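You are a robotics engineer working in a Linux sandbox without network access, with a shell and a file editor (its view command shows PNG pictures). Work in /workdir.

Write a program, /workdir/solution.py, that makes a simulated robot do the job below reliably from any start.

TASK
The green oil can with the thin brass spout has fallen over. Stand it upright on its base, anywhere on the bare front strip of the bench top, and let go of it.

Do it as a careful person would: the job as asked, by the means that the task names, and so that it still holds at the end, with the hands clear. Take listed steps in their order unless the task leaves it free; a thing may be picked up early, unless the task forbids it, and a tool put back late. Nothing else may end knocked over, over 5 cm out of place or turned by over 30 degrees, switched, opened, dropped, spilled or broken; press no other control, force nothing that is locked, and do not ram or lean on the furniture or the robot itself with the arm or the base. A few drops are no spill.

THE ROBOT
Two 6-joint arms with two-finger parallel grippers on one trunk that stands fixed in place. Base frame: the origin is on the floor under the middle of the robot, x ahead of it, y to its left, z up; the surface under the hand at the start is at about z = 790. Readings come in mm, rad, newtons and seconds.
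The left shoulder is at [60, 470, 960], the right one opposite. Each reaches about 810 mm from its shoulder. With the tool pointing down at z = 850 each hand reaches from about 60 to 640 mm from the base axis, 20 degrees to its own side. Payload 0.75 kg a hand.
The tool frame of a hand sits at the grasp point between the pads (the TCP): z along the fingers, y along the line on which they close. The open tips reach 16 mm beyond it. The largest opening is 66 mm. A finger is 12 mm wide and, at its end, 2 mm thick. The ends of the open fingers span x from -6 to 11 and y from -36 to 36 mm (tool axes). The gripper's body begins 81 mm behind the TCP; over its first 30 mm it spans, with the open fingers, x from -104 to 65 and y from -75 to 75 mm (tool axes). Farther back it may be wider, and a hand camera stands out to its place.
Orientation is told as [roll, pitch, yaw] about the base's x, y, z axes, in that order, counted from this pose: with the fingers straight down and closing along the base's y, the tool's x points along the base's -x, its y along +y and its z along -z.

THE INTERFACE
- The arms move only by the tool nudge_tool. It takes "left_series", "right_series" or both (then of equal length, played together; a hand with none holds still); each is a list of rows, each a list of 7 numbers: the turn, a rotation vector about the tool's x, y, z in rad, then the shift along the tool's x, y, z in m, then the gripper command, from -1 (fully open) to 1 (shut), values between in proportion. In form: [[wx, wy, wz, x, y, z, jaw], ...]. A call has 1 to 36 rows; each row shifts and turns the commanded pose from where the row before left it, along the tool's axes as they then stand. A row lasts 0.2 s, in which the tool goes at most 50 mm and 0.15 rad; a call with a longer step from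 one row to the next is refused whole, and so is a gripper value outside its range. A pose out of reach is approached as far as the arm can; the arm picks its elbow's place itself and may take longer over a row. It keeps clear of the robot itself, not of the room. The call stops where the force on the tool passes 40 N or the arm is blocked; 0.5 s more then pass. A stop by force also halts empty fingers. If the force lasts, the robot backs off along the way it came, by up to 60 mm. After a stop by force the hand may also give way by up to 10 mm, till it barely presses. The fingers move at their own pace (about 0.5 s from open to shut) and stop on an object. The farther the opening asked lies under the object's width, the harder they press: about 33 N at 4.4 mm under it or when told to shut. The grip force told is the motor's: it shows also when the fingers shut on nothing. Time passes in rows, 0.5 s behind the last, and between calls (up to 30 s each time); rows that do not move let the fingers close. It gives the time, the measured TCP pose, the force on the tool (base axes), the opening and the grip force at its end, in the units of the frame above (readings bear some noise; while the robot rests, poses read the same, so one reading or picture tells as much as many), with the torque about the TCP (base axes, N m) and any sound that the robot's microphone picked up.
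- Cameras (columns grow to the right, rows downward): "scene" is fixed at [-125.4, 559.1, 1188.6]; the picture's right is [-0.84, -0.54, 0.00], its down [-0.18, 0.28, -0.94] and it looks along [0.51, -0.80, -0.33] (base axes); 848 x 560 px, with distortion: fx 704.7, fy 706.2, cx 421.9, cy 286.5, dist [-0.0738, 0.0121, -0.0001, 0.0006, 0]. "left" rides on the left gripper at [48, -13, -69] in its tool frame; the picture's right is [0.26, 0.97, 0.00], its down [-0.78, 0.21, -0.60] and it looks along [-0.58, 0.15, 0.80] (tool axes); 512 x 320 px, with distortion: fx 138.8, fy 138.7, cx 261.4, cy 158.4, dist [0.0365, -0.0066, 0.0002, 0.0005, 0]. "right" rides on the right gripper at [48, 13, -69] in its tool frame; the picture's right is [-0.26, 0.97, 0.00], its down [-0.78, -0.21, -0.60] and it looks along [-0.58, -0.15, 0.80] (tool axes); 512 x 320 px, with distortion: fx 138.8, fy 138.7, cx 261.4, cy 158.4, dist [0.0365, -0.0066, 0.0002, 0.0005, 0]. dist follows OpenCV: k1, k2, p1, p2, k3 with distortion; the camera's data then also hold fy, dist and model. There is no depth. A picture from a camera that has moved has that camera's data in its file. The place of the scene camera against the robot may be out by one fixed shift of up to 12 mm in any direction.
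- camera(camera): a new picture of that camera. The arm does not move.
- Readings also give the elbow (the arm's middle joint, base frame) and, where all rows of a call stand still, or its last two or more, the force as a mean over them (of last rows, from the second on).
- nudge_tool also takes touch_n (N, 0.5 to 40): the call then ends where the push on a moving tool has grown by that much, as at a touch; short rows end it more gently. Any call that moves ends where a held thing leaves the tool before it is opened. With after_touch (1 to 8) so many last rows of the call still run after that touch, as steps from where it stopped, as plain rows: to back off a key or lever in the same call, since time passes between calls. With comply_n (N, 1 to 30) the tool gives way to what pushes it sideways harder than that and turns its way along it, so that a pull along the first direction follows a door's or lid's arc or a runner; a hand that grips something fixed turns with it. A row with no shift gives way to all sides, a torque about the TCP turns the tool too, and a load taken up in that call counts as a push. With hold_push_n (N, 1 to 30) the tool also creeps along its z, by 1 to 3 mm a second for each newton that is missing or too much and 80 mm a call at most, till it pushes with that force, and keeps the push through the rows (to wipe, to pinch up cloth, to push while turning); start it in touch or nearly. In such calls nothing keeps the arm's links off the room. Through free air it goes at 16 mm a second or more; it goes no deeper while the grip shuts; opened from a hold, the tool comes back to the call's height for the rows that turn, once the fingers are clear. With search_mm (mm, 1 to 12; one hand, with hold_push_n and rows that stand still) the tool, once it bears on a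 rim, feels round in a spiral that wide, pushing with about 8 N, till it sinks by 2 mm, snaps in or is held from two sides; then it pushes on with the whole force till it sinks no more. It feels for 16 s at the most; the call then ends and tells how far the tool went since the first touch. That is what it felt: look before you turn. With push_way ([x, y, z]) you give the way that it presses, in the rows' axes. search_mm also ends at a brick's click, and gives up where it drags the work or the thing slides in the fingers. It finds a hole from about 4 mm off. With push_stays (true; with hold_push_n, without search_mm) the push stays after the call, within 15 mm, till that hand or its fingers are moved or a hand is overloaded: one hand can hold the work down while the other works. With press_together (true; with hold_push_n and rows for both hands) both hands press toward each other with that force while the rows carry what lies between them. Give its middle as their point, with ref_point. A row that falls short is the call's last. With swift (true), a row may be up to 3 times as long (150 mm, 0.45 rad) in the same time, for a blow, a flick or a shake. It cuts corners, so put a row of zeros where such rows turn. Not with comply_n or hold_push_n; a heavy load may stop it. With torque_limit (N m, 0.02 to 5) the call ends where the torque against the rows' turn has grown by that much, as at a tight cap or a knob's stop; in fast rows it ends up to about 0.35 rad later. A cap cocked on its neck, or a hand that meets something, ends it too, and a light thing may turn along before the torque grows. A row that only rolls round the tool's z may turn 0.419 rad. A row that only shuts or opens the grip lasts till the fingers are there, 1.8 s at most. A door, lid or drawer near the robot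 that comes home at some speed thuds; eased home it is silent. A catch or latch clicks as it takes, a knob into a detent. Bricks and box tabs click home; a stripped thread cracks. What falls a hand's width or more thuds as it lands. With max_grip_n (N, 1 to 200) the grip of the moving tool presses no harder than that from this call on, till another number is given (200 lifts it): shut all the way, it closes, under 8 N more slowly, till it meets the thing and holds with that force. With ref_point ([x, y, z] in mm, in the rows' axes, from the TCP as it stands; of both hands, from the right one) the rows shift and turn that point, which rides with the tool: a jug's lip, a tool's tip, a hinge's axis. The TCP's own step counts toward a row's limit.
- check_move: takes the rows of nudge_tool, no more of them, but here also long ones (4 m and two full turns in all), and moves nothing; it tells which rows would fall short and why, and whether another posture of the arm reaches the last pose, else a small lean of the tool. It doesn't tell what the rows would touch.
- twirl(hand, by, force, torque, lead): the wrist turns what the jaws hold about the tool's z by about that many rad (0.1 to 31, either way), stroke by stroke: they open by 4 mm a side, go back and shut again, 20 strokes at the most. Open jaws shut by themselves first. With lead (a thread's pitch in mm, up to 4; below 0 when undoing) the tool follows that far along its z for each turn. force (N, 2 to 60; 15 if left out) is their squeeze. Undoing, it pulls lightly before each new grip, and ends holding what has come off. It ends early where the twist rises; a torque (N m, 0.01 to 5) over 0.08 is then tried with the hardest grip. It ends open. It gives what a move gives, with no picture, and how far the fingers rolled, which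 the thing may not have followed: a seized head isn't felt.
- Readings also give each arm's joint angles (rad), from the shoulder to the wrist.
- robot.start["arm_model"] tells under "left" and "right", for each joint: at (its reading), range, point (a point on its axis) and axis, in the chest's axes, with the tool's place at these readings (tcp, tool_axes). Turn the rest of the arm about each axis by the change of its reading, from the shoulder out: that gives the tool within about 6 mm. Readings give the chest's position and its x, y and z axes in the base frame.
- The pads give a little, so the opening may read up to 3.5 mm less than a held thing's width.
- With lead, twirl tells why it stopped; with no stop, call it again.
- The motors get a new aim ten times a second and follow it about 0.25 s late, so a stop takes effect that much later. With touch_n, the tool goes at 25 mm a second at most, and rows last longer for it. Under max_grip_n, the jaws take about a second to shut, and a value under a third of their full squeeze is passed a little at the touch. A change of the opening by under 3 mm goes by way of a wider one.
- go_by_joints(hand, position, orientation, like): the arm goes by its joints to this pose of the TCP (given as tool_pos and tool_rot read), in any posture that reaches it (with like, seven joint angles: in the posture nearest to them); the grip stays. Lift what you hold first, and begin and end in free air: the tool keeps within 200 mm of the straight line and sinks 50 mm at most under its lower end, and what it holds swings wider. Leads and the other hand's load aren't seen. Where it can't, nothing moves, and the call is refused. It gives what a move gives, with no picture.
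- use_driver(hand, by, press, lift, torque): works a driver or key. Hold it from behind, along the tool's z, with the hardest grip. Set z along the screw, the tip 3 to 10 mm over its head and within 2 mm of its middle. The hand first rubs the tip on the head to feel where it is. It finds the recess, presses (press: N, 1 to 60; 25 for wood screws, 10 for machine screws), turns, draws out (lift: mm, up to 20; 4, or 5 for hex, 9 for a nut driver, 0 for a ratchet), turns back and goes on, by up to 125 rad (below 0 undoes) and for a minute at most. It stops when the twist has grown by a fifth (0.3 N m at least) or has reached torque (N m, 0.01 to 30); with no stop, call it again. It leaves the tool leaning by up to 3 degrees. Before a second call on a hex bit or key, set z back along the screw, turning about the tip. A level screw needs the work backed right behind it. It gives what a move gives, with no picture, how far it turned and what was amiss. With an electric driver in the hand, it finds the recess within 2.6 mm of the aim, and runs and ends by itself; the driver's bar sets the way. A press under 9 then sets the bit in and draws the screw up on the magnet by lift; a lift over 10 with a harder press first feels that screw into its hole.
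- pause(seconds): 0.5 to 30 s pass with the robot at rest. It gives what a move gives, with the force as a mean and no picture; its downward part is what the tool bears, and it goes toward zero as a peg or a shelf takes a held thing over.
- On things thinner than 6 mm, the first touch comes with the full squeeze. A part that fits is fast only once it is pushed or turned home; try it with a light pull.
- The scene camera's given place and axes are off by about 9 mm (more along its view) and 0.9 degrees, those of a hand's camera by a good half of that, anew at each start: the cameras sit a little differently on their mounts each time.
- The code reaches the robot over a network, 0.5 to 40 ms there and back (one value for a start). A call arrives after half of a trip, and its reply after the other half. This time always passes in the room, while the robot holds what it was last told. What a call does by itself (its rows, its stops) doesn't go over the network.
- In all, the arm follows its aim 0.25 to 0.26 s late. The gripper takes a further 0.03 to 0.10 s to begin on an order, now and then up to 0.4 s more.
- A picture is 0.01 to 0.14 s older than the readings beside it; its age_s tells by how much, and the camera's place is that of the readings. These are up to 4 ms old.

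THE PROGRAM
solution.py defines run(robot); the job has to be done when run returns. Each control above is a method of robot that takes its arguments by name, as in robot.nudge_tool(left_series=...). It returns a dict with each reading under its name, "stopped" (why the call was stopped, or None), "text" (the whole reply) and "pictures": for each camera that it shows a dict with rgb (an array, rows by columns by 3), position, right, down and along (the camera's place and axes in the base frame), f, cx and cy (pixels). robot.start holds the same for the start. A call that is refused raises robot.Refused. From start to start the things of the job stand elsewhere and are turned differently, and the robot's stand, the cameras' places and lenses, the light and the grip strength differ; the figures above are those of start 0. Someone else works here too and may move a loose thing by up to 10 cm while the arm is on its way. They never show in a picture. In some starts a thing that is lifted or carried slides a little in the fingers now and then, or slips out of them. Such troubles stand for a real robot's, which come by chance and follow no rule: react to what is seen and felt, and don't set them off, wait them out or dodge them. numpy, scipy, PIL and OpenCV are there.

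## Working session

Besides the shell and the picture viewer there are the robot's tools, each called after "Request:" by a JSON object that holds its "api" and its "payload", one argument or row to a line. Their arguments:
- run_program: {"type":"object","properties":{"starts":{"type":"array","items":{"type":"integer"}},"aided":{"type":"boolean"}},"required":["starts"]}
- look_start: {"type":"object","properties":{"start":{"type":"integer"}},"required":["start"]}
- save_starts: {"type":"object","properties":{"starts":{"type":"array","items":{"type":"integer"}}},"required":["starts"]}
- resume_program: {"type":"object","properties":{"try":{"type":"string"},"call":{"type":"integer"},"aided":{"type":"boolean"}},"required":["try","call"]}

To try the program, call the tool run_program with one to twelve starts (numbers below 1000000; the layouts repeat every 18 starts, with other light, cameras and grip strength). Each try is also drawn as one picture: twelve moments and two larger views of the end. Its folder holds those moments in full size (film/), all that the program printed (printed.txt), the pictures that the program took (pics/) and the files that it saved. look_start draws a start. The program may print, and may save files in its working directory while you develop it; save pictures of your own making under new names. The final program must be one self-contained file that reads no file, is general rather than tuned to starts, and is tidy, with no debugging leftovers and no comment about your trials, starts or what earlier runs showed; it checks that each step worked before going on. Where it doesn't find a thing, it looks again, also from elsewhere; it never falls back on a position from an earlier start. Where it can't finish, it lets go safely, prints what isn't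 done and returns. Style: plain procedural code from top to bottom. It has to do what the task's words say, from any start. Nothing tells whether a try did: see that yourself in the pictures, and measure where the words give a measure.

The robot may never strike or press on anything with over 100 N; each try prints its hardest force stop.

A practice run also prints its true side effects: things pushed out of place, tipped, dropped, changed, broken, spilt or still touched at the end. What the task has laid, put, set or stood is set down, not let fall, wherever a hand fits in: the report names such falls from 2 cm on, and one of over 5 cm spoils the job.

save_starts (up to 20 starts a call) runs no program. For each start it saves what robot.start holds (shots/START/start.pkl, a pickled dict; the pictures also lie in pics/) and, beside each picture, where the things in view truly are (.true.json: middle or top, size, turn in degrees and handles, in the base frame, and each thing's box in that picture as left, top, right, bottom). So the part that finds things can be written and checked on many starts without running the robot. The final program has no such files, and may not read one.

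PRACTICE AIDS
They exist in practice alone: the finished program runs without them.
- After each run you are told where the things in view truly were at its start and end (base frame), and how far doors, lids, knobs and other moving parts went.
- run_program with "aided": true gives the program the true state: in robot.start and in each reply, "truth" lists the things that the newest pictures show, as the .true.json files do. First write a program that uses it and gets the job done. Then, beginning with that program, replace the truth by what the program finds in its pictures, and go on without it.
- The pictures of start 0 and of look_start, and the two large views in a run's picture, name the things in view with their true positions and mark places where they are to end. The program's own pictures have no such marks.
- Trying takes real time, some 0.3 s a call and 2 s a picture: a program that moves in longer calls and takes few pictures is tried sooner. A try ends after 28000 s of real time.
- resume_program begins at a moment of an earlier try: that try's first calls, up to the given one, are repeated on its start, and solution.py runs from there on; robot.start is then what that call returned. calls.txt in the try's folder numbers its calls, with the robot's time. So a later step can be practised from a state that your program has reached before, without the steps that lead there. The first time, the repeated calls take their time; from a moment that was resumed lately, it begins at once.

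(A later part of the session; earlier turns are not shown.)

```bash
cd /workdir/dev; cat p1_vision.py
```

```text
"""Stand the fallen oil can upright on the front strip of the bench.

Lengths are in mm, in the base frame. A pose is a pair (position, rotation matrix).
The can's frame has its origin in the middle of the base, z up its axis and x toward the handle.
"""
import itertools

import cv2
import numpy as np
from scipy.interpolate import CubicSpline
from scipy.ndimage import gaussian_filter1d, map_coordinates
from scipy.spatial.distance import cdist
from scipy.spatial.transform import Rotation

BENCH_Z = 790.0
STRIP_DEPTH = 250.0
UP = np.array([0.0, 0.0, 1.0])

# The can's shape: (radius, height) of its round parts, (x, height) along its thin parts.
RADIUS = 38.5
BODY = np.array([[36.1, 0.0], [RADIUS, 2.5], [RADIUS, 69.3], [14.1, 100.6]])
COLLAR = np.array([[19.5, 98.5], [19.5, 111.0]])
STEM = np.array([[8.3, 111.0], [8.3, 132.0]])
SPOUT = np.array([[-3.7, 135.4], [-15.4, 155.3], [-34.6, 171.5], [-61.4, 180.8], [-90.9, 183.1], [-118.8, 181.5]])
HANDLE = np.array([[19.5, 106.4], [48.5, 103.2], [61.9, 93.8], [62.9, 69.3], [62.9, 37.5], [55.8, 26.1], [40.8, 19.6]])
LEVER = np.array([[8.0, 127.0], [25.0, 131.0], [45.0, 128.0], [62.0, 120.0]])

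# Edges of an open finger that its hand's camera sees against the background (tool axes, +y finger).
FINGER_EDGES = [([6.95, 35.57, 16.43], [13.38, 48.64, -14.69], np.linspace(0.08, 1, 12)),
                ([6.01, 33.0, 16.58], [-2.56, 33.0, 16.71], np.linspace(0.3, 0.7, 3)),
                ([-2.56, 33.0, 16.71], [-16.13, 36.59, -21.37], np.linspace(0.08, 1, 12))]
# Blade and knuckle of a shut finger, as corners of two convex pieces.
FINGER_PIECES = [[(7, 0, 17), (-3, 0, 17), (7, 3, 17), (14, 16, -15), (22, 22, -41), (22, 5, -41), (-25, 4, -45)],
                 [(22, 5, -41), (22, 28, -41), (22, 31, -46), (22, 30, -64), (22, 6, -64), (-25, 4, -45), (-25, 6, -75)]]


# ---------------------------------------------------------------- geometry

def unit(v):
    return v / (np.linalg.norm(v, axis=-1, keepdims=True) + 1e-12)


def turn(rotvec):
    return Rotation.from_rotvec(rotvec).as_matrix()


def rotvec(R):
    return Rotation.from_matrix(R).as_rotvec()


def swing(a, b):
    """The rotation vector that takes direction a to direction b the shortest way."""
    return unit(np.cross(a, b)) * np.arccos(np.clip(unit(a) @ unit(b), -1, 1))


def turned_about(pose, point, vector):
    return point + turn(vector) @ (pose[0] - point), turn(vector) @ pose[1]


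def chain(a, b):
    return a[0] + a[1] @ b[0], a[1] @ b[1]


def invert(a):
    return -a[1].T @ a[0], a[1].T


def place(pose, points):
    return pose[0] + points @ pose[1].T


def apart(a, b):
    """Distance in mm and angle in rad between two poses."""
    return np.linalg.norm(a[0] - b[0]), np.linalg.norm(rotvec(a[1] @ b[1].T))


def middle_of(can):
    return place(can, np.array([0.0, 0.0, 45.0]))


def tilt_of(can):
    return np.arccos(np.clip(can[1][2, 2], -1, 1))


def lying_axes(heading, roll):
    """Axes of a can that lies with its top toward the heading; at roll 0 its handle points up."""
    axis = np.array([np.cos(heading), np.sin(heading), 0.0])
    handle = turn(axis * roll) @ UP
    return np.c_[handle, np.cross(axis, handle), axis]


def rings(profile):
    a = np.linspace(0, 2 * np.pi, 60, endpoint=False)
    return np.concatenate([np.c_[r * np.cos(a), r * np.sin(a), np.full(60, z)] for r, z in profile])


def in_can_plane(xz):
    return np.c_[xz[:, 0], np.zeros(len(xz)), xz[:, 1]]


ROUND_PARTS = [rings(BODY), rings(COLLAR), rings(STEM)]
SPOUT_LINE = in_can_plane(CubicSpline(np.arange(6), SPOUT)(np.linspace(0, 5, 26)))
HANDLE_LINE = in_can_plane(np.array([np.interp(np.linspace(0, 6, 31), np.arange(7), c) for c in HANDLE.T]).T)


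# ---------------------------------------------------------------- pictures

def make_view(picture, shift=None):
    """A picture's lens data, camera pose and colour maps; shift corrects the camera's mount."""
    pose = np.array(picture["position"], float), Rotation.from_matrix(
        np.array([picture["right"], picture["down"], picture["along"]], float).T).as_matrix()
    if shift is not None:
        pose = chain(pose, shift)
    image = np.asarray(picture["rgb"], np.float32)
    some = image[::3, ::3].reshape(-1, 3)
    level = some.mean(1)
    grey = some[(level >= np.percentile(level, 65)) & (level <= np.percentile(level, 97))] + 1
    white = np.median(grey / grey.mean(1, keepdims=True), 0) * np.median(grey.mean(1))
    image = cv2.GaussianBlur(image, (0, 0), 0.6) / white
    r, g, b = image[..., 0], image[..., 1], image[..., 2]
    return {"pose": pose, "focal": np.array([picture["f"], picture.get("fy", picture["f"])]),
            "centre": np.array([picture["cx"], picture["cy"]]),
            "dist": np.array(picture.get("dist", np.zeros(5)), float), "size": np.array(image.shape[1::-1]),
            "image": image, "green": g - np.maximum(r, b), "brass": np.minimum(r, g) - b, "light": image.mean(2),
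            "fingers": np.zeros(image.shape[:2], np.float32)}


def project(view, points):
    local = (np.asarray(points) - view["pose"][0]) @ view["pose"][1]
    depth = np.maximum(local[..., 2], 1.0)
    x, y = local[..., 0] / depth, local[..., 1] / depth
    k1, k2, p1, p2, k3 = view["dist"]
    r2 = np.minimum(x * x + y * y, 6.0)
    gain = 1 + k1 * r2 + k2 * r2 ** 2 + k3 * r2 ** 3
    xy = np.clip(x * y, -3, 3)
    bent = np.stack([x * gain + 2 * p1 * xy + p2 * (r2 + 2 * np.minimum(x * x, 6)),
                     y * gain + 2 * p2 * xy + p1 * (r2 + 2 * np.minimum(y * y, 6))], -1)
    return bent * view["focal"] + view["centre"]


def mask_fingers(view, tool, width):
    for piece, side in itertools.product(FINGER_PIECES, (1, -1)):
        corners = project(view, place(tool, np.add(piece, [0, width / 2, 0]) * [1, side, 1]))
        cv2.fillConvexPoly(view["fingers"], cv2.convexHull(np.clip(corners, -3000, 3000).astype(np.int32)), 1.0)
    view["fingers"] = cv2.dilate(view["fingers"], np.ones((7, 7)))


def sight_line(view, pixel):
    flat = ((np.asarray(pixel, float) - view["centre"]) / view["focal"]).reshape(1, 1, 2)
    x, y = cv2.undistortPoints(flat, np.eye(3), view["dist"]).ravel()
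    return unit(view["pose"][1] @ [x, y, 1.0])


def in_picture(view, pixels, margin=3):
    return np.all((pixels >= margin) & (pixels <= view["size"] - 1 - margin), axis=-1)


def sample(image, pixels):
    return map_coordinates(image, [pixels[..., 1], pixels[..., 0]], order=1, mode="nearest")


def across(pixels, normals, offsets):
    return pixels[:, None] + normals[:, None] * offsets[None, :, None]


def normals_of(tangents):
    return unit(tangents[:, ::-1] * [1, -1])


def peak_offset(values, index, offsets):
    """Sub-sample place of the peak at the given index in each row."""
    rows = np.arange(len(values))
    a, b, c = values[rows, index - 1], values[rows, index], values[rows, index + 1]
    return offsets[index] + 0.25 * np.clip((a - c) / np.minimum(a - 2 * b + c, -1e-9), -2, 2)


def robust_step(misses, scale, prior):
    """One Gauss-Newton step over six numbers; misses and prior give residuals for a trial step."""
    def linear(f):
        now = f(np.zeros(6))
        return now, np.array([(f(0.05 * e) - now) / 0.05 for e in np.eye(6)]).T
    r, J = linear(misses)
    s, K = linear(prior)
    w = 1 / (1 + (r / scale) ** 2)
    return -np.linalg.solve(J.T @ (J * w[:, None]) + K.T @ K + 0.01 * np.eye(6), J.T @ (w * r) + K.T @ s)


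def fit_mount(picture, tool):
    """How the hand camera truly sits against its given place, from the outline of the open fingers."""
    view = make_view(picture)
    given = chain(invert(tool), view["pose"])
    points, ahead, inner = [], [], []
    for side in ([1, 1, 1], [1, -1, 1]):
        for a, b, shares in FINGER_EDGES:
            for share in shares:
                points.append((a + share * np.subtract(b, a)) * side)
                ahead.append(points[-1] + unit(np.subtract(b, a)) * side)
                inner.append(np.multiply([2, 38, 0], side))
    points, ahead, inner = np.array(points), np.array(ahead), np.array(inner, float)

    def seen(x, which):
        return project(dict(view, pose=chain(given, (x[:3], turn(x[3:] / 100)))), which)

    def outline(x):
        pixels = seen(x, points)
        normals = normals_of(seen(x, ahead) - pixels)
        return pixels, normals * np.sign(((pixels - seen(x, inner)) * normals).sum(1))[:, None]

    log_light = np.log(view["light"] + 0.05)
    best, x = -np.inf, np.zeros(6)
    slide = np.stack(np.meshgrid(np.arange(-12, 13, 1.5), np.arange(-12, 13, 1.5)), -1).reshape(-1, 2)
    for depth in np.arange(-24, 25, 3.0):
        normals = outline(np.array([0, 0, depth, 0, 0, 0]))[1]
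        shifts = np.c_[slide, np.full(len(slide), depth)]
        pixels = seen(np.zeros(6), points - (shifts @ given[1].T)[:, None])
        contrast = np.clip(sample(log_light, pixels + 2 * normals) - sample(log_light, pixels - 2 * normals), -1, 1)
        if contrast.sum(1).max() > best:
            best, x = contrast.sum(1).max(), np.r_[shifts[contrast.sum(1).argmax()], 0, 0, 0]

    good = 0.0
    for reach in (5, 4, 3, 3, 2, 2):
        pixels, normals = outline(x)
        offsets = np.arange(-reach - 3, reach + 3.1, 0.5)
        light = sample(view["light"], across(pixels, normals, offsets))
        rise = gaussian_filter1d(light, 1.0, order=1, axis=1, mode="nearest")
        index = 6 + np.argmax(rise[:, 6:-6], 1)
        rows = np.arange(len(index))
        found = light[rows, index + 5] > np.maximum(2 * light[rows, index - 5], 0.3)
        if found.sum() < 15:
            return (np.zeros(3), np.eye(3)), 0.0
        edge = pixels + peak_offset(rise, index, offsets)[:, None] * normals

        def misses(step):
            return ((seen(x + step, points) - edge) * normals).sum(1)[found]
        x = x + robust_step(misses, reach / 5, lambda step: (x + step) * [0.15, 0.15, 0.07, 1, 1, 1])
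        good = np.sum(np.abs(misses(np.zeros(6))) < 0.5) / len(points)
    return (x[:3], turn(x[3:] / 100)), good


def hidden_by_can(points, eye):
    """Which points (can frame) the round parts hide from the eye."""
    way = points[:, None] + unit(eye - points)[:, None] * np.arange(2, 130, 3.0)[None, :, None]
    radius = np.interp(way[..., 2], [0, 0.1, 69.3, 98.4, 98.5, 111, 111.1, 132, 132.1],
                       [0, RADIUS, RADIUS, 16, 19.5, 19.5, 8.3, 8.3, 0])
    return np.any(np.hypot(way[..., 0], way[..., 1]) < radius - 1, 1)


def depth_inside(hull, pixels):
    return np.array([cv2.pointPolygonTest(hull, (float(x), float(y)), True) for x, y in pixels])


def trace_can(view, can, reach):
    """Find the outlines of body, collar and stem and the middle lines of spout and handle near a pose.

    Gives, for the model points in sight: part number, point, image normal, image match, whether found."""
    eye = (view["pose"][0] - can[0]) @ can[1]
    shapes = [project(view, place(can, part)).astype(np.float32) for part in ROUND_PARTS]
    hulls = [cv2.convexHull(shape) for shape in shapes]
    traced = []
    for part in range(5):
        if part < 3:
            loop = cv2.convexHull(shapes[part], returnPoints=False).ravel()
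            loop = np.r_[loop, loop[0]]
            line, flat = ROUND_PARTS[part][loop], shapes[part][loop]
            length = np.r_[0, np.cumsum(np.linalg.norm(np.diff(flat, axis=0), axis=1) + 1e-6)]
            at = np.interp(np.linspace(0, length[-1], (70, 36, 16)[part], endpoint=False), length, np.arange(len(loop)))
        else:
            line = SPOUT_LINE if part == 3 else HANDLE_LINE
            flat = project(view, place(can, line))
            at = np.arange(len(line) - 1) + 0.5
        first = np.minimum(at.astype(int), len(line) - 2)
        points = line[first] + (at - first)[:, None] * (line[first + 1] - line[first])
        pixels = project(view, place(can, points))
        normals = normals_of(flat[first + 1] - flat[first])
        shown = in_picture(view, pixels) & ~hidden_by_can(points, eye) & (sample(view["fingers"], pixels) < 0.5)
        for other in ([1], [2], [1], [0, 1, 2], [0, 1, 2])[part]:
            shown &= depth_inside(hulls[other], pixels) < (-2 if part < 3 else -4)
        if part == 2:
            shown &= points[:, 2] < STEM[1, 1] - 2
        colour = view["green" if part in (0, 4) else "brass"]
        rows = np.arange(len(points))
        if part < 3:
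            normals *= np.sign(((pixels - shapes[part].mean(0)) * normals).sum(1))[:, None]
            offsets = np.arange(-reach - 3, reach + 3.1, 0.5)
            strip = across(pixels, normals, offsets)
            tone, light = sample(colour, strip), sample(view["light"], strip)
            fall = -gaussian_filter1d(tone, 1.2, order=1, axis=1, mode="nearest")
            index = 6 + np.argmax(fall[:, 6:-6], 1)
            offset = peak_offset(fall, index, offsets)
            found = (fall[rows, index] > 0.004) & (tone[rows, index + 5] < 0.4 * tone[rows, index - 5])
            found &= fall[rows, index] >= np.maximum(fall[rows, index - 1], fall[rows, index + 1])
            # Where something black borders the outline it may be a finger in front of the can.
            shown &= np.where(found, light[rows, index + 5], light[:, len(offsets) // 2]) > 0.2
        else:
            offsets = np.arange(-reach - 14, reach + 14.1, 0.5)
            strip = across(pixels, normals, offsets)
            tone = sample(colour, strip)
            index = 28 + np.argmax(tone[:, 28:-28], 1)
            low = tone < 0.3 * tone[rows, index][:, None]
            columns = np.arange(len(offsets))
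            left = np.where(low & (columns < index[:, None]), columns, -1).max(1)
            right = np.where(low & (columns > index[:, None]), columns, len(offsets)).min(1)
            found = (tone[rows, index] > 0.03) & (left >= 0) & (right < len(offsets))
            offset = offsets[0] + 0.25 * (left + right)
            shown &= found | (sample(view["light"], pixels) > 0.2)
        match = pixels + offset[:, None] * normals
        found &= in_picture(view, match, 2) & (sample(view["fingers"], match) < 0.5)
        traced.append([a[shown] for a in (np.full(len(points), part), points, normals, match, found)])
    return [np.concatenate(column) for column in zip(*traced)]


def fit_can(view, can, reaches=(14, 12, 10, 8, 6, 5, 4, 3, 3), lying=False, turning=True):
    """Draw a guessed pose onto the can in the picture. Gives the pose and a quality from 0 to 1."""
    guess = can

    def moved(step):
        middle, spin = can[0] + 70 * can[1][:, 2], turn(step[3:] / 100)
        return middle + step[:3] + spin @ (can[0] - middle), spin @ can[1]

    def prior(step):
        position, axes = moved(step)
        resting = [(position[2] + 50 * axes[2, 2] - BENCH_Z - RADIUS) / 15, axes[2, 2] / 0.15]
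        return np.r_[0.2 * step, np.multiply(resting, lying), rotvec(axes @ guess[1].T) * (0 if turning else 1000)]

    for reach in reaches:
        part, points, normals, match, found = trace_can(view, can, reach)
        if found.sum() < 15:
            return can, 0.0

        def misses(step):
            return ((project(view, place(moved(step), points)) - match) * normals).sum(1)[found]
        can = moved(robust_step(misses, reach / 3, prior))
    allowed = np.maximum(1.3, view["focal"][0] / np.linalg.norm(place(can, points) - view["pose"][0], axis=1))
    hit = found & (np.abs(((project(view, place(can, points)) - match) * normals).sum(1)) < allowed)
    groups = ((part == 0, 35), ((part == 1) | (part == 2), 8), (part >= 3, 12))
    shares = [hit[group].sum() / max(group.sum(), least) for group, least in groups]
    return can, float(np.dot(shares, [0.5, 0.2, 0.3]))


def best_of(fits, enough=0.97):
    """The best of some (pose, quality) pairs, or the first that is good enough."""
    best = None, 0.0
    for fit in fits:
        best = max(best, fit, key=lambda result: result[1])
        if best[1] > enough:
            break
    return best


def search_can(view):
    """Look for the can, lying or standing, anywhere on the bench. Gives the pose and its quality."""
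    green = view["green"] / (view["light"] + 0.1) > 0.1
    brass = view["brass"] / (view["light"] + 0.1) > 0.15
    count, _, stats, middles = cv2.connectedComponentsWithStats(green.astype(np.uint8))
    far_green, far_brass = (cv2.distanceTransform((~m).astype(np.uint8), cv2.DIST_L2, 3) for m in (green, brass))
    angles = np.linspace(0, 2 * np.pi, 24, endpoint=False)
    tries = np.array([lying_axes(h, r) for h in angles for r in angles] + [turn(UP * h) for h in angles])
    marks = [(far_brass, np.array([[0, 0, 105.0], [0, 0, 120.0]])), (far_brass, SPOUT_LINE[::3]),
             (far_green, HANDLE_LINE[4:26:3])]
    guesses = []
    for blob in 1 + np.argsort(-stats[1:, cv2.CC_STAT_AREA])[:6]:
        way = sight_line(view, middles[blob])
        if way[2] > -0.1:
            continue
        middle = view["pose"][0] + way * (BENCH_Z + RADIUS + 3 - view["pose"][0][2]) / way[2]
        scale = view["focal"][0] / ((middle - view["pose"][0]) @ view["pose"][1][:, 2])
        if not (0.2 < stats[blob, cv2.CC_STAT_AREA] / (6500 * scale ** 2) < 3.5 and 100 < middle[0] < 700):
            continue
        bases = middle - 46 * tries[:, :, 2]
        costs = np.zeros(len(tries))
        for distance, points in marks:
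            pixels = project(view, bases[:, None] + np.einsum("nij,kj->nki", tries, points))
            miss = np.minimum(sample(distance, pixels) / scale, 30)
            costs += np.where(in_picture(view, pixels, 0), miss, 12).mean(1)
        picked = []
        for i in np.argsort(costs):
            if len(picked) < 4 and all(np.trace(tries[i] @ tries[j].T) < 2.5 for j in picked):
                picked.append(i)
                guesses.append((costs[i], (bases[i], tries[i])))

    def fitted(guess):
        scale = view["focal"][0] / ((guess[0] - view["pose"][0]) @ view["pose"][1][:, 2])
        reaches = np.maximum(np.round(scale * np.array([16, 14, 12, 10, 8, 6, 4, 3, 2, 0, 0])), 3)
        can, quality = fit_can(view, guess, np.minimum(reaches, 30), lying=guess[1][2, 2] < 0.5)
        return (can, quality) if abs(middle_of(can)[2] - BENCH_Z - 42) < 45 else (None, 0.0)

    best = best_of(fitted(guess) for _, guess in sorted(guesses, key=lambda g: g[0])[:6])
    if best[1] < 0.3:
        return best
    # Seen square on, the handle and the spout look much alike at two rolls.
    return best_of([best] + [fitted((best[0][0], best[0][1] @ turn(UP * roll))) for roll in (0.25, -0.25, 0.55, -0.55)])


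def map_bench(view, can):
    """The bench's front edge (a point and the inward normal) and the best free spot on the strip, or None."""
    middle = place(can, np.array([0, 0, 35.0]))[:2]
    cell = 4.0
    offsets = np.arange(-260, 261, cell)
    grid = middle + np.stack(np.meshgrid(offsets, offsets, indexing="ij"), -1)
    pixels = project(view, np.dstack([grid, np.full(grid.shape[:2], BENCH_Z)]))
    seen, light = in_picture(view, pixels), sample(view["light"], pixels)
    tint = sample(np.ptp(view["image"], axis=2), pixels) / (light + 0.1)
    away = np.linalg.norm(grid - middle, axis=2)
    if np.sum(seen & (away < 110)) < 800:
        return None
    light = light / np.percentile(light[seen & (away < 110)], 75)

    best = 0.3, None
    along = np.arange(-240, 241, 8.0)[:, None]
    for angle, back in itertools.product(np.radians(np.arange(-12, 13, 1.5)), np.arange(0, 250, cell)):
        inward = np.array([np.cos(angle), np.sin(angle)])
        row = (along * [-inward[1], inward[0]] - back * inward - offsets[0]) / cell
        inner, outer = (tuple(np.clip(np.round(row + k * inward), 0, len(offsets) - 1).astype(int).T) for k in (1.5, -1.5))
        rise = np.clip(3 * (light[inner] - light[outer]), -1, 1) * (seen[inner] & seen[outer] & (light[inner] > 0.7))
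        if rise.mean() > best[0]:
            best = rise.mean(), (middle - back * inward, inward)
    edge = best[1]
    if edge is None:
        return None

    silhouette = np.zeros(view["light"].shape, np.uint8)
    width = int(26 * view["focal"][0] / np.linalg.norm(view["pose"][0] - can[0])) + 1
    hull = cv2.convexHull(project(view, place(can, np.concatenate(ROUND_PARTS))).astype(np.int32))
    cv2.fillPoly(silhouette, [hull], 1)
    lines = [project(view, place(can, part)).astype(np.int32) for part in (SPOUT_LINE, HANDLE_LINE, in_can_plane(LEVER))]
    cv2.polylines(silhouette, lines + [np.r_[hull[:, 0], hull[0]]], False, 1, width)
    bare = seen & (cv2.medianBlur(light.astype(np.float32), 5) > 0.66) & (tint < 0.25)
    free = bare | (sample(silhouette.astype(np.float32), pixels) > 0.5)
    room = cell * cv2.distanceTransform(free.astype(np.uint8), cv2.DIST_L2, 5)
    depth = (grid - edge[0]) @ edge[1]
    room = np.minimum(room, np.minimum(depth, STRIP_DEPTH - depth))
    merit = np.minimum(room, 85) - 0.15 * away
    index = np.unravel_index(np.argmax(merit), merit.shape)
    return (edge, grid[index]) if room[index] > RADIUS + 6 else None
```

```bash
cd /workdir/dev; cat p2_motion.py p3_plan.py
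```

```text
# ---------------------------------------------------------------- the arm

JOINTS = [0, 1, 3, 4, 5, 6]          # the readings list one joint that is fixed
TOOL_DOWN = np.diag([-1.0, 1.0, -1.0])
OPEN = 66.0


def tool_pose(reply, hand):
    return (np.array(reply[hand + "_tool_pos"], float),
            Rotation.from_euler("xyz", reply[hand + "_tool_rot"]).as_matrix() @ TOOL_DOWN)


def make_arm(robot, hand):
    """All that is known of one arm: its joints' geometry, its readings and what it was last told."""
    model = robot.start["arm_model"][hand]
    chest = np.array(robot.start["chest position"], float), np.array(robot.start["chest axes"], float).T
    arm = {"robot": robot, "hand": hand, "side": 1 if hand == "left" else -1,
           "opening": OPEN, "mount": None, "mount quality": 0.0,
           "zero": np.array(model["at"])[JOINTS], "range": np.array(model["range"])[JOINTS],
           "points": place(chest, np.array(model["point"])[JOINTS]),
           "axes": unit(np.array(model["axis"])[JOINTS] @ chest[1].T),
           "tcp": chain(chest, (np.array(model["tcp"]), Rotation.from_matrix(np.array(model["tool_axes"]).T).as_matrix())),
           "play": np.array([[3, 16, 8, 2, 4, 2]] * 2) / 1000}
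    take_readings(arm, robot.start)
    arm["aim"] = arm["pose"]
    hand_view(arm, robot.start["pictures"][hand])
    return arm


def take_readings(arm, reply):
    hand = arm["hand"]
    arm["pose"] = tool_pose(reply, hand)
    arm["joints"] = np.array(reply[hand + "_joint angles"])[JOINTS]
    arm["width"] = reply[hand + "_grip_width"]


def forward(arm, joints):
    """The tool's pose, the Jacobian and the joints' places at these joint angles."""
    frame, points, axes = (np.zeros(3), np.eye(3)), [], []
    for point, axis, spin in zip(arm["points"], arm["axes"], turn(arm["axes"] * (joints - arm["zero"])[:, None])):
        points.append(place(frame, point))
        axes.append(frame[1] @ axis)
        frame = chain(frame, (point - spin @ point, spin))
    tool, points, axes = chain(frame, arm["tcp"]), np.array(points), np.array(axes)
    return tool, np.r_[np.cross(axes, tool[0] - points).T, axes.T], points


def joint_change(jacobian, start, goal, damping=4.0):
    weights = np.array([1, 1, 1, 200, 200, 200])
    J = jacobian * weights[:, None]
    error = np.r_[goal[0] - start[0], rotvec(goal[1] @ start[1].T)] * weights
    return np.linalg.solve(J.T @ J + damping * np.eye(6), J.T @ error)


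def solve_joints(arm, goal, joints):
    """Joint angles for a pose, found from nearby ones; also the Jacobian and whether they get there."""
    for _ in range(25):
        tool, jacobian, _ = forward(arm, joints)
        distance, angle = apart(tool, goal)
        if distance < 0.1 and angle < 0.001:
            return joints, jacobian, True
        step = joint_change(jacobian, tool, goal)
        joints = joints + step / max(1.0, np.abs(step).max() / 0.4)
    return joints, jacobian, False


def between(a, b, share):
    return a[0] + share * (b[0] - a[0]), turn(share * rotvec(b[1] @ a[1].T)) @ a[1]


def line(a, b, step=15.0, angle_step=0.08):
    distance, angle = apart(a, b)
    count = int(max(1, np.ceil(distance / step), np.ceil(angle / angle_step)))
    return [between(a, b, (i + 1) / count) for i in range(count)]


def send(arm, aims):
    """Play commanded poses as rows. Gives why the call was stopped or fell short, or None."""
    def play(rows, **options):
        reply = arm["robot"].nudge_tool(**{arm["hand"] + "_series": rows}, **options)
        take_readings(arm, reply)
        return reply

    jaw = float(1 - 2 * arm["opening"] / OPEN)
    rows, start = [], arm["pose"]
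    for goal in aims:
        for pose in line(arm["aim"], goal, 45.0, 0.14):
            shift, spin = chain(invert(arm["aim"]), pose)
            rows.append([*map(float, rotvec(spin)), *map(float, shift / 1000), jaw])
            arm["aim"] = pose
    for first in range(0, len(rows), 36):
        reply = play(rows[first:first + 36])
        short = any(key.startswith(arm["hand"] + " hand") for key in reply) or apart(arm["aim"], arm["pose"])[0] > 50
        if short and not reply["stopped"]:
            print([(k, reply[k]) for k in reply if " hand" in k])  #DBG
            # A step back that ends at the faintest touch makes the commanded pose the measured one again.
            back = unit(chain(invert(arm["pose"]), start)[0]) * 0.004
            play([[0.0, 0.0, 0.0, *map(float, back), jaw]] * 4, touch_n=0.5)
        if short or reply["stopped"]:
            arm["aim"] = arm["pose"]
            return reply["stopped"] or "fell short"
    return None


def follow(arm, poses):
    """Go through poses, leading each joint by the play that its friction causes in that direction."""
    joints, jacobian, _ = solve_joints(arm, arm["pose"], arm["joints"])
    lead = joint_change(jacobian, arm["pose"], arm["aim"], 300.0)
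    mark, start, travel, aims = joints, joints, np.zeros(6), []
    for pose in poses:
        joints, jacobian, _ = solve_joints(arm, pose, joints)
        change = joints - mark
        rising, falling = change > 0.0015, change < -0.0015
        lead = np.where(rising, np.maximum(lead, arm["play"][0]), np.where(falling, np.minimum(lead, -arm["play"][1]), lead))
        lead = np.clip(lead, -0.06, 0.06)
        travel = np.where(rising | falling, np.where(travel * change > 0, travel, 0) + change, travel)
        mark = np.where(rising | falling, joints, mark)
        offset = jacobian @ lead
        aims.append((pose[0] + offset[:3], turn(offset[3:]) @ pose[1]))
    stopped = send(arm, aims + aims[-1:])
    if not stopped:
        lag = joint_change(jacobian, arm["pose"], arm["aim"], 300.0)
        for side, sign in enumerate((1, -1)):
            learnt = np.clip(0.4 * arm["play"][side] + 0.6 * 0.85 * sign * lag, 0, 0.04)
            arm["play"][side] = np.where(sign * travel > 0.03, learnt, arm["play"][side])
    return stopped


def go_to(arm, goal, step=15.0, within=4.0):
    """Move straight to a pose and correct what the soft joints leave over."""
    for _ in range(3):
        stopped = follow(arm, line(arm["pose"], goal, step))
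        distance, angle = apart(arm["pose"], goal)
        if stopped or (distance < within and angle < within / 100):
            return stopped
    return None


def push(arm, shift):
    """Shift the commanded pose slowly, whether or not the hand can follow it."""
    return send(arm, line(arm["aim"], (arm["aim"][0] + shift, arm["aim"][1]), 4.1))


def set_opening(arm, opening):
    arm["opening"] = opening
    send(arm, [arm["aim"]] * 3)


def hand_view(arm, picture=None):
    """A view from the hand's camera; open fingers in it also serve to refine the camera's mount."""
    picture = picture or arm["robot"].camera(camera=arm["hand"])["pictures"][arm["hand"]]
    if arm["width"] > OPEN - 0.5 and arm["mount quality"] < 0.9:
        mount, quality = fit_mount(picture, arm["pose"])
        if quality > max(arm["mount quality"], 0.3):
            arm["mount"], arm["mount quality"] = mount, quality
    view = make_view(picture, arm["mount"])
    mask_fingers(view, arm["pose"], arm["width"])
    return view


def scene_view(robot):
    return make_view(robot.camera(camera="scene")["pictures"]["scene"])


# ---------------------------------------------------------------- planning

PLATFORM_X, PLATFORM_Z = 200.0, 835.0          # front edge and top of the robot's own stand
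PINCH = np.array([62.9, 0.0, 72.0])            # where the fingers take the handle's strap
PINCH_OPENING = 20.0
# Kinds of pinch as (flip, lean): the camera toward the can's top (1) or base (-1), and the lean toward its top.
RAISING_PINCHES = [(1, 0.59), (1, 0.66), (1, 0.73), (1, 0.8), (-1, 0.3), (-1, 0.42), (-1, 0.55)]
TURNING_PINCHES = [(1, 0.0), (1, 0.3), (1, 0.55), (-1, 0.1), (-1, 0.3)]
SELF_RIGHTING = 0.38                           # let go at a smaller lean, the can settles on its base
CARRY_GAP = 27.0
STANDOFF = 105.0
RETREAT = 95.0


def box(x, y, z, step):
    ticks = [np.linspace(a, b, int((b - a) / step) + 2) for a, b in (x, y, z)]
    return np.array(np.meshgrid(*ticks)).reshape(3, -1).T


HAND = np.r_[box((-33, 33), (-75, 75), (-102, -78), 35), box((44, 68), (-28, 28), (-92, -66), 30),
             box((-125, -60), (-22, 22), (-150, -95), 35), box((-35, 30), (-32, 32), (-230, -110), 40)]
FINGERS = box((-6, 11), (-36, 36), (-30, 16), 40)
FINGERTIPS = box((-3, 7), (-12, 12), (16, 17), 40)
CAN_SOLID = np.r_[ROUND_PARTS[0][::3], HANDLE_LINE]


def pinch_pose(side, lean, flip, skew):
    """The tool's pose in the can's frame: it comes along the strap's flat, leaning toward the can's top."""
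    out = turn(UP * skew) @ [0.0, side, 0.0]
    z = -(np.cos(lean) * out + np.sin(lean) * UP)
    x = flip * (np.cos(lean) * UP - np.sin(lean) * out)
    axes = np.c_[x, np.cross(z, x), z]
    return PINCH - axes @ [2.0, 0.0, 0.0], axes


def squared_to(can, tool):
    """The can's pose once the shutting fingers have turned the strap flat between them."""
    normal, closing = can[1][:, 0], tool[1][:, 1]
    return turned_about(can, place(can, PINCH), swing(normal, closing * np.sign(normal @ closing)))


def backed(tool, distance):
    return tool[0] - distance * tool[1][:, 2], tool[1]


def room_gap(points, edge):
    """The least gap between points and the bench, the things behind its strip and the robot's stand."""
    height = points[:, 2] - BENCH_Z
    behind = (points[:, :2] - edge[0]) @ edge[1] - STRIP_DEPTH
    machine = np.maximum(-behind, height - 60 - 0.7 * np.maximum(behind, 0))
    stand = np.maximum(points[:, 0] - PLATFORM_X, points[:, 2] - PLATFORM_Z)
    return min(height.min(), machine.min(), stand.min())


def joint_margin(arm, joints):
    """How far in rad the joints are from their ends and wrist and elbow from being stretched straight."""
    return min((joints - arm["range"][:, 0]).min(), (arm["range"][:, 1] - joints).min(), joints[4] - 0.15, joints[2] - 0.65)


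def posture_for(arm, goal):
    """Joint angles with the wrist bent the usual way for a pose, or None."""
    shoulder = arm["points"][1]
    bearing = np.arctan2(*(backed(goal, 200)[0] - shoulder)[1::-1])
    rest = np.arctan2(*(arm["tcp"][0] - shoulder)[1::-1])
    first = arm["zero"][0] + (bearing - rest) * np.sign(arm["axes"][0, 2])
    for twist in (0.0, 1.4, -1.4):
        joints, _, solved = solve_joints(arm, goal, np.array([first, 0.5, 1.5, twist, 1.1, 0.0]))
        if joints[4] < 0:
            joints = joints * [1, 1, 1, 1, -1, 1] + [0, 0, 0, np.pi, 0, np.pi]
        joints, _, solved = solve_joints(arm, goal, (joints + np.pi) % (2 * np.pi) - np.pi)
        if solved and joint_margin(arm, joints) > 0:
            return joints
    return None


def path_margin(arm, poses, joints):
    """The least joint margin along poses, the joints' total travel and their last angles."""
    margin, travel = np.inf, 0.0
    for pose in poses:
        after, _, solved = solve_joints(arm, pose, joints)
        margin = min(margin, joint_margin(arm, after) if solved else -1.0)
        travel, joints = travel + np.abs(after - joints).max(), after
        if margin < 0:
            break
    return margin, travel, joints


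def to_upright(can):
    return swing(can[1][:, 2], UP)


def to_flat(can):
    """The turn that lays the can on its side with the handle level."""
    return swing(can[1][:, 1], np.copysign(UP, can[1][2, 1]))


def carry_path(can, tip, swivel, spot, count):
    """Poses of the can as it tips, swivels about the vertical and moves over the spot, just clear of the bench."""
    start = middle_of(can)
    spout = place(can, SPOUT_LINE)
    poses = []
    for share in np.linspace(0, 1, count + 1):
        axes = turn(UP * swivel * share) @ turn(tip * share) @ can[1]
        position = np.r_[start[:2] + share ** 2 * (spot - start[:2]), 0.0] - 45 * axes[:, 2]
        position[2] = BENCH_Z + CARRY_GAP - (CAN_SOLID @ axes[2]).min()
        # A spout that hangs over the front edge rises where it is, without swinging toward the robot.
        now = place((position, axes), SPOUT_LINE)
        low = np.clip((PLATFORM_Z + 55 - now[:, 2]) / 35, 0, 1)
        position[0] += np.max(low * np.maximum(min(spout[:, 0].min(), PLATFORM_X + 30) - now[:, 0], 0))
        poses.append((position, axes))
    return poses


def plan_carry(arm, joints, can, grip, tip, spot, edge):
    """The best swivel to go with tipping the can that is held by grip (tool in can frame). Gives (merit, swivel)."""
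    best = -np.inf, None
    for swivel in np.radians(np.arange(-150, 151, 15)):
        poses = carry_path(can, tip, swivel, spot, 8)
        tools = [chain(pose, grip) for pose in poses]
        down = tools[-1][0] - CARRY_GAP * UP, tools[-1][1]
        tools += [down, backed(down, RETREAT)]
        gap = min(room_gap(place(tool, HAND), edge) for tool in tools[1:])
        spout_gaps = [room_gap(place(pose, SPOUT_LINE), edge) for pose in poses]
        if gap < 8 or min(spout_gaps) < min(spout_gaps[0], 10) - 10:
            continue
        margin, travel, _ = path_margin(arm, tools, joints)
        crossing = max(down[1][1, 2] * arm["side"], 0)
        top_to_robot = -poses[-1][1][0, 2]
        merit = min(gap, 30) + 60 * min(margin, 0.4) - 5 * travel - 25 * crossing + 50 * top_to_robot
        if margin > 0.03 and merit > best[0]:
            best = merit, swivel
    return best


def plan_pinch(arms, can, kinds, tipping, spot, edge):
    """The arm and pinch (tool in can frame) with the most room for taking, tipping and releasing the can."""
    options = []
    for side, skew, (flip, lean) in itertools.product((1, -1), (0, 0.2, -0.2, 0.38, -0.38), kinds):
        grip = pinch_pose(side, lean, flip, skew)
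        tool = chain(can, grip)
        gap = min(room_gap(place(backed(tool, back), HAND), edge) for back in (0, 70))
        if gap < 6 or tool[1][2, 2] > -0.5:
            continue
        for arm in arms:
            joints = posture_for(arm, backed(tool, STANDOFF))
            if joints is None:
                continue
            margin, _, joints = path_margin(arm, [backed(tool, 45), tool], joints)
            if margin > 0.03:
                liking = 8 * flip + 5 * (arm is arms[0]) - 50 * abs(skew) - 30 * max(lean - 0.73, 0)
                options.append((min(gap, 30) + 60 * min(margin, 0.35) + liking, arm, grip, joints))
    best = -np.inf, None, None
    for merit, arm, grip, joints in sorted(options, key=lambda option: -option[0])[:16]:
        if merit + 55 < best[0]:
            break
        tool = chain(can, grip)
        held = squared_to(can, tool)
        later = plan_carry(arm, joints, held, chain(invert(held), tool), tipping(held), spot, edge)[0]
        if merit + later > best[0]:
            best = merit + later, arm, grip
            print("plan", arm["hand"], np.round([grip[1][2, 0], np.arcsin(-grip[1][2, 2]), grip[1][0, 2]], 2).tolist(), round(merit), round(later), np.degrees(joints).round())  #DBG
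    return best[1:]


def rolling_path(can, edge):
    """Fingertip poses that push an upward handle over to the side on which the spout has more room."""
    axis = unit(can[1][:, 2] * [1, 1, 0])
    centre = place(can, np.array([0.0, 0.0, 62.0]))
    axes = np.c_[axis, np.cross(-UP, axis), -UP]
    best = -np.inf, None
    for way in (np.cross(UP, axis), np.cross(axis, UP)):
        rise = np.arctan2(can[1][2, 0], can[1][:, 0] @ way)
        room, points = 25.0, []
        for rolled in np.linspace(0, rise - 0.28, 16):
            moved = centre + RADIUS * rolled * way
            spout = moved + (place(can, SPOUT_LINE) - centre) @ turn(np.cross(UP, way) * rolled).T
            beyond = np.maximum((edge[0] - spout[:, :2]) @ edge[1], spout[:, 2] - BENCH_Z)
            room = min(room, beyond.min(), np.maximum(spout[:, 0] - PLATFORM_X, spout[:, 2] - PLATFORM_Z).min() + 15)
            c, s = np.cos(rise - rolled), np.sin(rise - rolled)
            points.append(moved + (PINCH[0] * c - 7 * s - 9.5) * way + (PINCH[0] * s + 7 * c) * UP)
        if room - 15 * rise > best[0]:
            best = room - 15 * rise, [(point, axes) for point in [points[0] - 14 * way] + points]
    return best[1]
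```

```bash
cd /workdir/dev; cat p4_job.py hook.py
```

```text
# ---------------------------------------------------------------- the job

LOW_HANDLE, HIGH_HANDLE = -0.35, 0.58          # sines of the handle's rise between which it is pinched to raise the can
LOOKOUT_Z = 1070.0
LOOKOUT_OFFSETS = np.array([[-70.0, 0.0], [-90.0, 50.0], [-50.0, -50.0]])


def travel(arm, goal, can=None, edge=None):
    """Swing the empty hand to a pose by its joints, arching over the can and the room. True if it got there."""
    joints = posture_for(arm, goal)
    if joints is None:
        return False
    edge = edge or (np.array([PLATFORM_X + 30, 0.0]), np.array([1.0, 0.0]))

    def gap(pose):
        points = place(pose, np.r_[HAND, FINGERS])
        to_can = np.inf if can is None else cdist(points, place(can, np.r_[CAN_SOLID, SPOUT_LINE])).min() - 15
        return min(room_gap(points, edge), to_can, 45)

    for _ in range(3):
        count = int(max(2, np.abs(joints - arm["joints"]).max() / 0.07, apart(arm["pose"], goal)[0] / 18))
        shares = np.linspace(0, 1, count + 1)[1:]
        poses = [forward(arm, arm["joints"] + share * (joints - arm["joints"]))[0] for share in shares]
        arches = [[(pose[0] + UP * height * np.sin(np.pi * share), pose[1]) for pose, share in zip(poses, shares)]
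                  for height in (0, 40, 80, 130)]
        enough = min(gap(arm["pose"]), gap(goal)) - 3
        stopped = follow(arm, max(arches, key=lambda arch: min(enough, *map(gap, arch))))
        if not stopped:
            break
    distance, angle = apart(arm["pose"], goal)
    return distance < 30 and angle < 0.2


def park(arm, away_from):
    """Take an idle hand to its own side if it is near the place of the work."""
    side = arm["side"]
    if side * (arm["pose"][0][1] - away_from[1]) < 380:
        travel(arm, (np.array([290.0, side * max(side * away_from[1] + 400, 280), LOOKOUT_Z]), TOOL_DOWN))


def places_to_look(robot, last_seen):
    """Where the can was last seen, where the scene camera sees it, and then all along the strip."""
    if last_seen is not None:
        yield middle_of(last_seen)[:2]
    can, quality = search_can(scene_view(robot))
    if quality > 0.5:
        yield middle_of(can)[:2]
    for x, y in itertools.product((380, 300), (120, 340, -100, -320, -540)):
        yield np.array([x, y], float)


def find_can(robot, arms, last_seen, offsets):
    """Look down on the can with the nearer hand. Gives that arm, the can's pose, the front edge and a free spot."""
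    for target in places_to_look(robot, last_seen):
        arm, idle = arms if target[1] > -60 else arms[::-1]
        park(idle, target)
        for offset in offsets:
            travel(arm, (np.r_[target + offset, LOOKOUT_Z], TOOL_DOWN), last_seen)
            view = hand_view(arm)
            can, quality = search_can(view)
            note("survey", can, quality)  #DBG
            if quality < 0.5:
                break
            last_seen, target = can, middle_of(can)[:2]
            bench = map_bench(view, can)
            print("bench", bench)  #DBG
            if quality > 0.75 and bench:
                return arm, can, *bench
    return None


def is_holding(arm):
    return 1.0 < arm["width"] < 9.0


def roll_over(arm, can, edge):
    """Roll a can whose handle points up until the handle is at its side, with the shut fingertips."""
    start = rolling_path(can, edge)[0]
    if not travel(arm, backed(start, 90), can, edge):
        return
    seen, quality = search_can(hand_view(arm))
    note("roll", seen, quality)  #DBG
    if quality < 0.45 or apart(seen, can)[0] > 55 or apart(seen, can)[1] > 0.5:
        return
    path = rolling_path(seen, (edge[0] + np.clip(middle_of(seen) - middle_of(can), -20, 20)[:2], edge[1]))
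    arm["opening"] = 2.0
    if not go_to(arm, backed(path[0], 45)) and not go_to(arm, path[0], 6):
        follow(arm, line(path[0], path[1], 5) + path[2:])
    go_to(arm, backed(arm["pose"], 90), 10, 15)
    set_opening(arm, OPEN)


def take_handle(arm, can, grip, edge):
    """Approach the handle step by step, looking each time, and pinch it. Gives the can's pose or None."""
    if not travel(arm, backed(chain(can, grip), STANDOFF), can, edge):
        return None
    for back, least, drift in ((70, 0.55, 55), (42, 0.4, 20), (22, 0.4, 6), (0, 0.4, 4)):
        view = hand_view(arm)
        seen, quality = fit_can(view, can, lying=tilt_of(can) > 0.8, turning=back > 30)
        if back == 70 and quality < 0.7:
            seen, quality = best_of([(seen, quality), search_can(view)])
        note("track", seen, quality)  #DBG
        if quality > least and np.linalg.norm(place(seen, PINCH) - place(can, PINCH)) < drift and apart(seen, can)[1] < 0.5:
            can = seen
        elif back > 30 or quality < 0.1:
            # From nearer by, fingers and lever hide much of the can, so there a poor fit is only passed over.
            return None
        tool = chain(can, grip)
        too_deep = middle_of(can)[2] - RADIUS + 2 - place(tool, FINGERTIPS)[:, 2].min()
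        goal = backed(tool, back + max(too_deep, 0) / -tool[1][2, 2])
        arm["opening"] = PINCH_OPENING
        if go_to(arm, goal, 12 if back > 30 else 5, 2.5) or apart(arm["pose"], goal)[0] > 8:
            return None
    set_opening(arm, 0)
    return can if is_holding(arm) else None


def watch(idle, arm, point):
    """Point the idle hand's camera at a place from that arm's own side, keeping off the working hand."""
    way = unit(np.array([0.25, -0.72 * idle["side"], -0.65]))
    axes = turn(swing(-UP, way)) @ TOOL_DOWN
    working = np.r_[place(arm["pose"], HAND), place(backed(arm["pose"], 100), HAND)]
    for distance in (220, 270, 320, 380):
        goal = point - distance * way, axes
        if cdist(place(goal, np.r_[HAND, FINGERS]), working).min() > 90 and travel(idle, goal):
            return


def lock_on(view, can):
    """Fit a can that may be turned in the pinch and is seen some way off its expected place."""
    scale = view["focal"][0] / np.linalg.norm(view["pose"][0] - middle_of(can))
    reaches = np.maximum(np.round(scale * np.array([24, 20, 16, 12, 10, 8, 6, 4, 3, 2, 0])), 3)
    guesses = []
    for pivot, right, down in itertools.product((0, 0.45, -0.45, 0.9, -0.9), (0, 28, -28), (0, 28, -28)):
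        position, axes = turned_about(can, place(can, PINCH), pivot * can[1][:, 0])
        guesses.append((position + view["pose"][1] @ [right, down, 0], axes))
    return best_of((fit_can(view, guess, reaches) for guess in guesses), 0.7)


def held_can(idle, can):
    """The held can's expected pose, turned about the pinch to agree with the idle hand's and the scene camera."""
    axis = np.zeros(3)
    for view, weight in ((hand_view(idle), 1.0), (scene_view(idle["robot"]), 3.0)):
        seen, quality = lock_on(view, can)
        note("held", seen, quality)  #DBG
        if quality > 0.6:
            axis += weight * seen[1][:, 2]
    if not axis.any() or unit(axis) @ can[1][:, 2] > np.cos(0.2):
        axis += can[1][:, 2]
    return turned_about(can, place(can, PINCH), swing(can[1][:, 2], axis))


def carry(arm, can, tips, spot, edge):
    """Lift the held can over the spot, tipping it by the first of these turns that the arm can make.

    Gives the can's expected pose, or None if the arm can make none of them."""
    grip = chain(invert(can), arm["pose"])
    for tip in tips:
        swivel = plan_carry(arm, arm["joints"], can, grip, tip, spot, edge)[1]
        print("swivel", swivel and np.degrees(swivel).round(), "tip", np.degrees(np.linalg.norm(tip)).round())  #DBG
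        if swivel is not None:
            count = int(3 + 12 * np.hypot(np.linalg.norm(tip), swivel))
            tools = [chain(pose, grip) for pose in carry_path(can, tip, swivel, spot, count)]
            go_to(arm, tools[0], 5)
            if is_holding(arm):
                follow(arm, tools[1:])
            return chain(arm["pose"], invert(grip))
    return None


def raise_can(arm, idle, can, spot, edge):
    """Turn the held can upright over the spot, or lay it back if that fails. Gives its last known pose."""
    for attempt in range(4):
        shares = [share for share in (1.0, 0.7, 0.4) if (1 - share) * tilt_of(can) < SELF_RIGHTING]
        carried = carry(arm, can, [share * to_upright(can) for share in shares], spot, edge)
        if carried is None:
            break
        if not is_holding(arm):
            return carried
        if attempt == 0:
            watch(idle, arm, np.r_[spot, BENCH_Z + 100])
        can = held_can(idle, carried)
        note("fused", can, 1)  #DBG
        if tilt_of(can) < 0.09:
            break
    if tilt_of(can) > SELF_RIGHTING:
        can = carry(arm, can, [to_flat(can)], spot, edge) or can
    return can


def set_down(arm, can):
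    """Lower the held can until the bench stops the hand, then ease off the push. Gives the can's pose."""
    held = chain(invert(arm["pose"]), can)
    height = place(can, CAN_SOLID)[:, 2].min() - BENCH_Z
    follow(arm, line(arm["pose"], (arm["pose"][0] - max(height - 20, 3) * UP, arm["pose"][1]), 3))
    free_lag = 9.0
    for _ in range(22):
        before = arm["pose"][0][2]
        if not is_holding(arm) or push(arm, -4 * UP):
            break
        lag = arm["pose"][0][2] - arm["aim"][0][2]
        if before - arm["pose"][0][2] > 3:
            free_lag = lag
        elif lag > free_lag + 8:
            push(arm, 7 * UP)
            break
    return chain(arm["pose"], held)


def let_go(arm):
    """Open the pinch, draw the fingers straight out of the handle and only then open them wide."""
    set_opening(arm, max(PINCH_OPENING, arm["opening"]))
    away = backed(arm["pose"], RETREAT)
    go_to(arm, (away[0] + 15 * UP, away[1]), 6, 10)
    set_opening(arm, OPEN)


def stands_on_strip(can, edge):
    return tilt_of(can) < 0.35 and RADIUS - 5 < (can[0][:2] - edge[0]) @ edge[1] < STRIP_DEPTH - RADIUS + 5


def run(robot):
    arms = [make_arm(robot, hand) for hand in ("left", "right")]
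    can, quality = best_of(search_can(hand_view(arm, robot.start["pictures"][arm["hand"]])) for arm in arms)
    can = can if quality > 0.5 else None
    for attempt in range(8):
        found = find_can(robot, arms, can, np.roll(LOOKOUT_OFFSETS, -attempt, axis=0))
        if found is None:
            print("Not done: the oil can, or a free place for it, was not found.")
            return
        arm, can, edge, spot = found
        if stands_on_strip(can, edge):
            print("The oil can stands on the front strip.")
            return
        handle_rise = can[1][2, 0]
        if handle_rise > HIGH_HANDLE:
            roll_over(arm, can, edge)
            continue

        # A can whose handle lies on the bench, or that no arm can raise as it lies, is first only turned.
        by_nearness = sorted(arms, key=lambda other: other is not arm)
        arm, grip = None, None
        if handle_rise > LOW_HANDLE:
            arm, grip = plan_pinch(by_nearness, can, RAISING_PINCHES, to_upright, spot, edge)
        raising = arm is not None
        if not raising and attempt > 0:
            arm, grip = plan_pinch(by_nearness, can, TURNING_PINCHES, to_flat, spot, edge)
        if arm is None:
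            continue
        idle = arms[1] if arm is arms[0] else arms[0]
        park(idle, middle_of(can))

        pinched = take_handle(arm, can, grip, edge)
        if pinched is not None:
            # The close look places the can better; the spot and the edge were seen beside it and go along.
            shift = np.clip(middle_of(pinched) - middle_of(can), -20, 20)[:2]
            spot, edge = spot + shift, (edge[0] + shift, edge[1])
            can = squared_to(pinched, arm["pose"])
            if raising:
                can = raise_can(arm, idle, can, spot, edge)
            else:
                can = carry(arm, can, [to_flat(can)], spot, edge) or can
            if is_holding(arm):
                can = set_down(arm, can)
        let_go(arm)

        if tilt_of(can) < 0.35:
            for view in (hand_view(idle), hand_view(arm)):
                seen, quality = lock_on(view, can)
                note("end", seen, quality)  #DBG
                if quality > 0.65 and stands_on_strip(seen, edge):
                    print("The oil can stands on the front strip.")
                    return
    print("Not done: the oil can was not seen standing on the front strip.")

# ---- development hooks
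import pickle as _pk
np.set_printoptions(suppress=True, precision=1, linewidth=200)
_T = {}
def _true_pose(o):
    c=np.array(o['centre']);h=np.array(o['handles'][0]);d=h-c
    yaw=np.radians(o['yaw']);t=np.radians(o['tilt']);best=None
    for az in np.radians(np.arange(0,360,1.0)):
        a=np.array([np.cos(az)*np.sin(t),np.sin(az)*np.sin(t),np.cos(t)])
        x=d-(d@a)*a;x/=np.linalg.norm(x)
        e=abs(d@a+33)+(abs(np.angle(np.exp(1j*(np.arctan2(x[1],x[0])-yaw))))*90*np.hypot(x[0],x[1]))
        if best is None or e<best[0]: best=(e,a,x)
    e,a,x=best
    return c-93*a+30.5*x,np.c_[x,np.cross(a,x),a]
def _truth(reply):
    for o in reply.get('truth') or []:
        if o['name']=='oil can': _T['can']=o
_take=take_readings
def take_readings(arm,reply):
    _take(arm,reply);_truth(reply);h=arm['hand'];_T['r']=reply
_send=send
_L=open('log.txt','w')
_print=print
def print(*a):
    _print(*a,file=_L,flush=True)
    if isinstance(a[0],str) and a[0].startswith(('The oil','Not done')): _print(*a)
def send(arm,aims,**k):
    s=_send(arm,aims,**k);r=_T['r'];h=arm['hand'];o=_T.get('can')
    print(f"   t={r['t']} n={len(aims)} {h[0]} p={arm['pose'][0]} lag={arm['aim'][0]-arm['pose'][0]} F={r[h+'_wrist_force']} w={arm['width']}/{r[h+'_finger_force']} q={np.degrees(arm['joints']).round(0)}",s or '',r.get('sound') or '',(o['centre'],o['yaw'],o['tilt'],o['handles'][0][2]) if o else '')
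    return s
def note(what,can,q):
    o=_T.get('can');s=''
    if can is not None:
        s=f"mid={middle_of(can)} tilt={np.degrees(tilt_of(can)):.0f}"
        if o:
            T=_true_pose(o);s+=f" err={place(can,PINCH)-place(T,PINCH)} {np.degrees(rotvec(can[1]@T[1].T))}"
    print(f"{what} q={q:.2f}",s)
```

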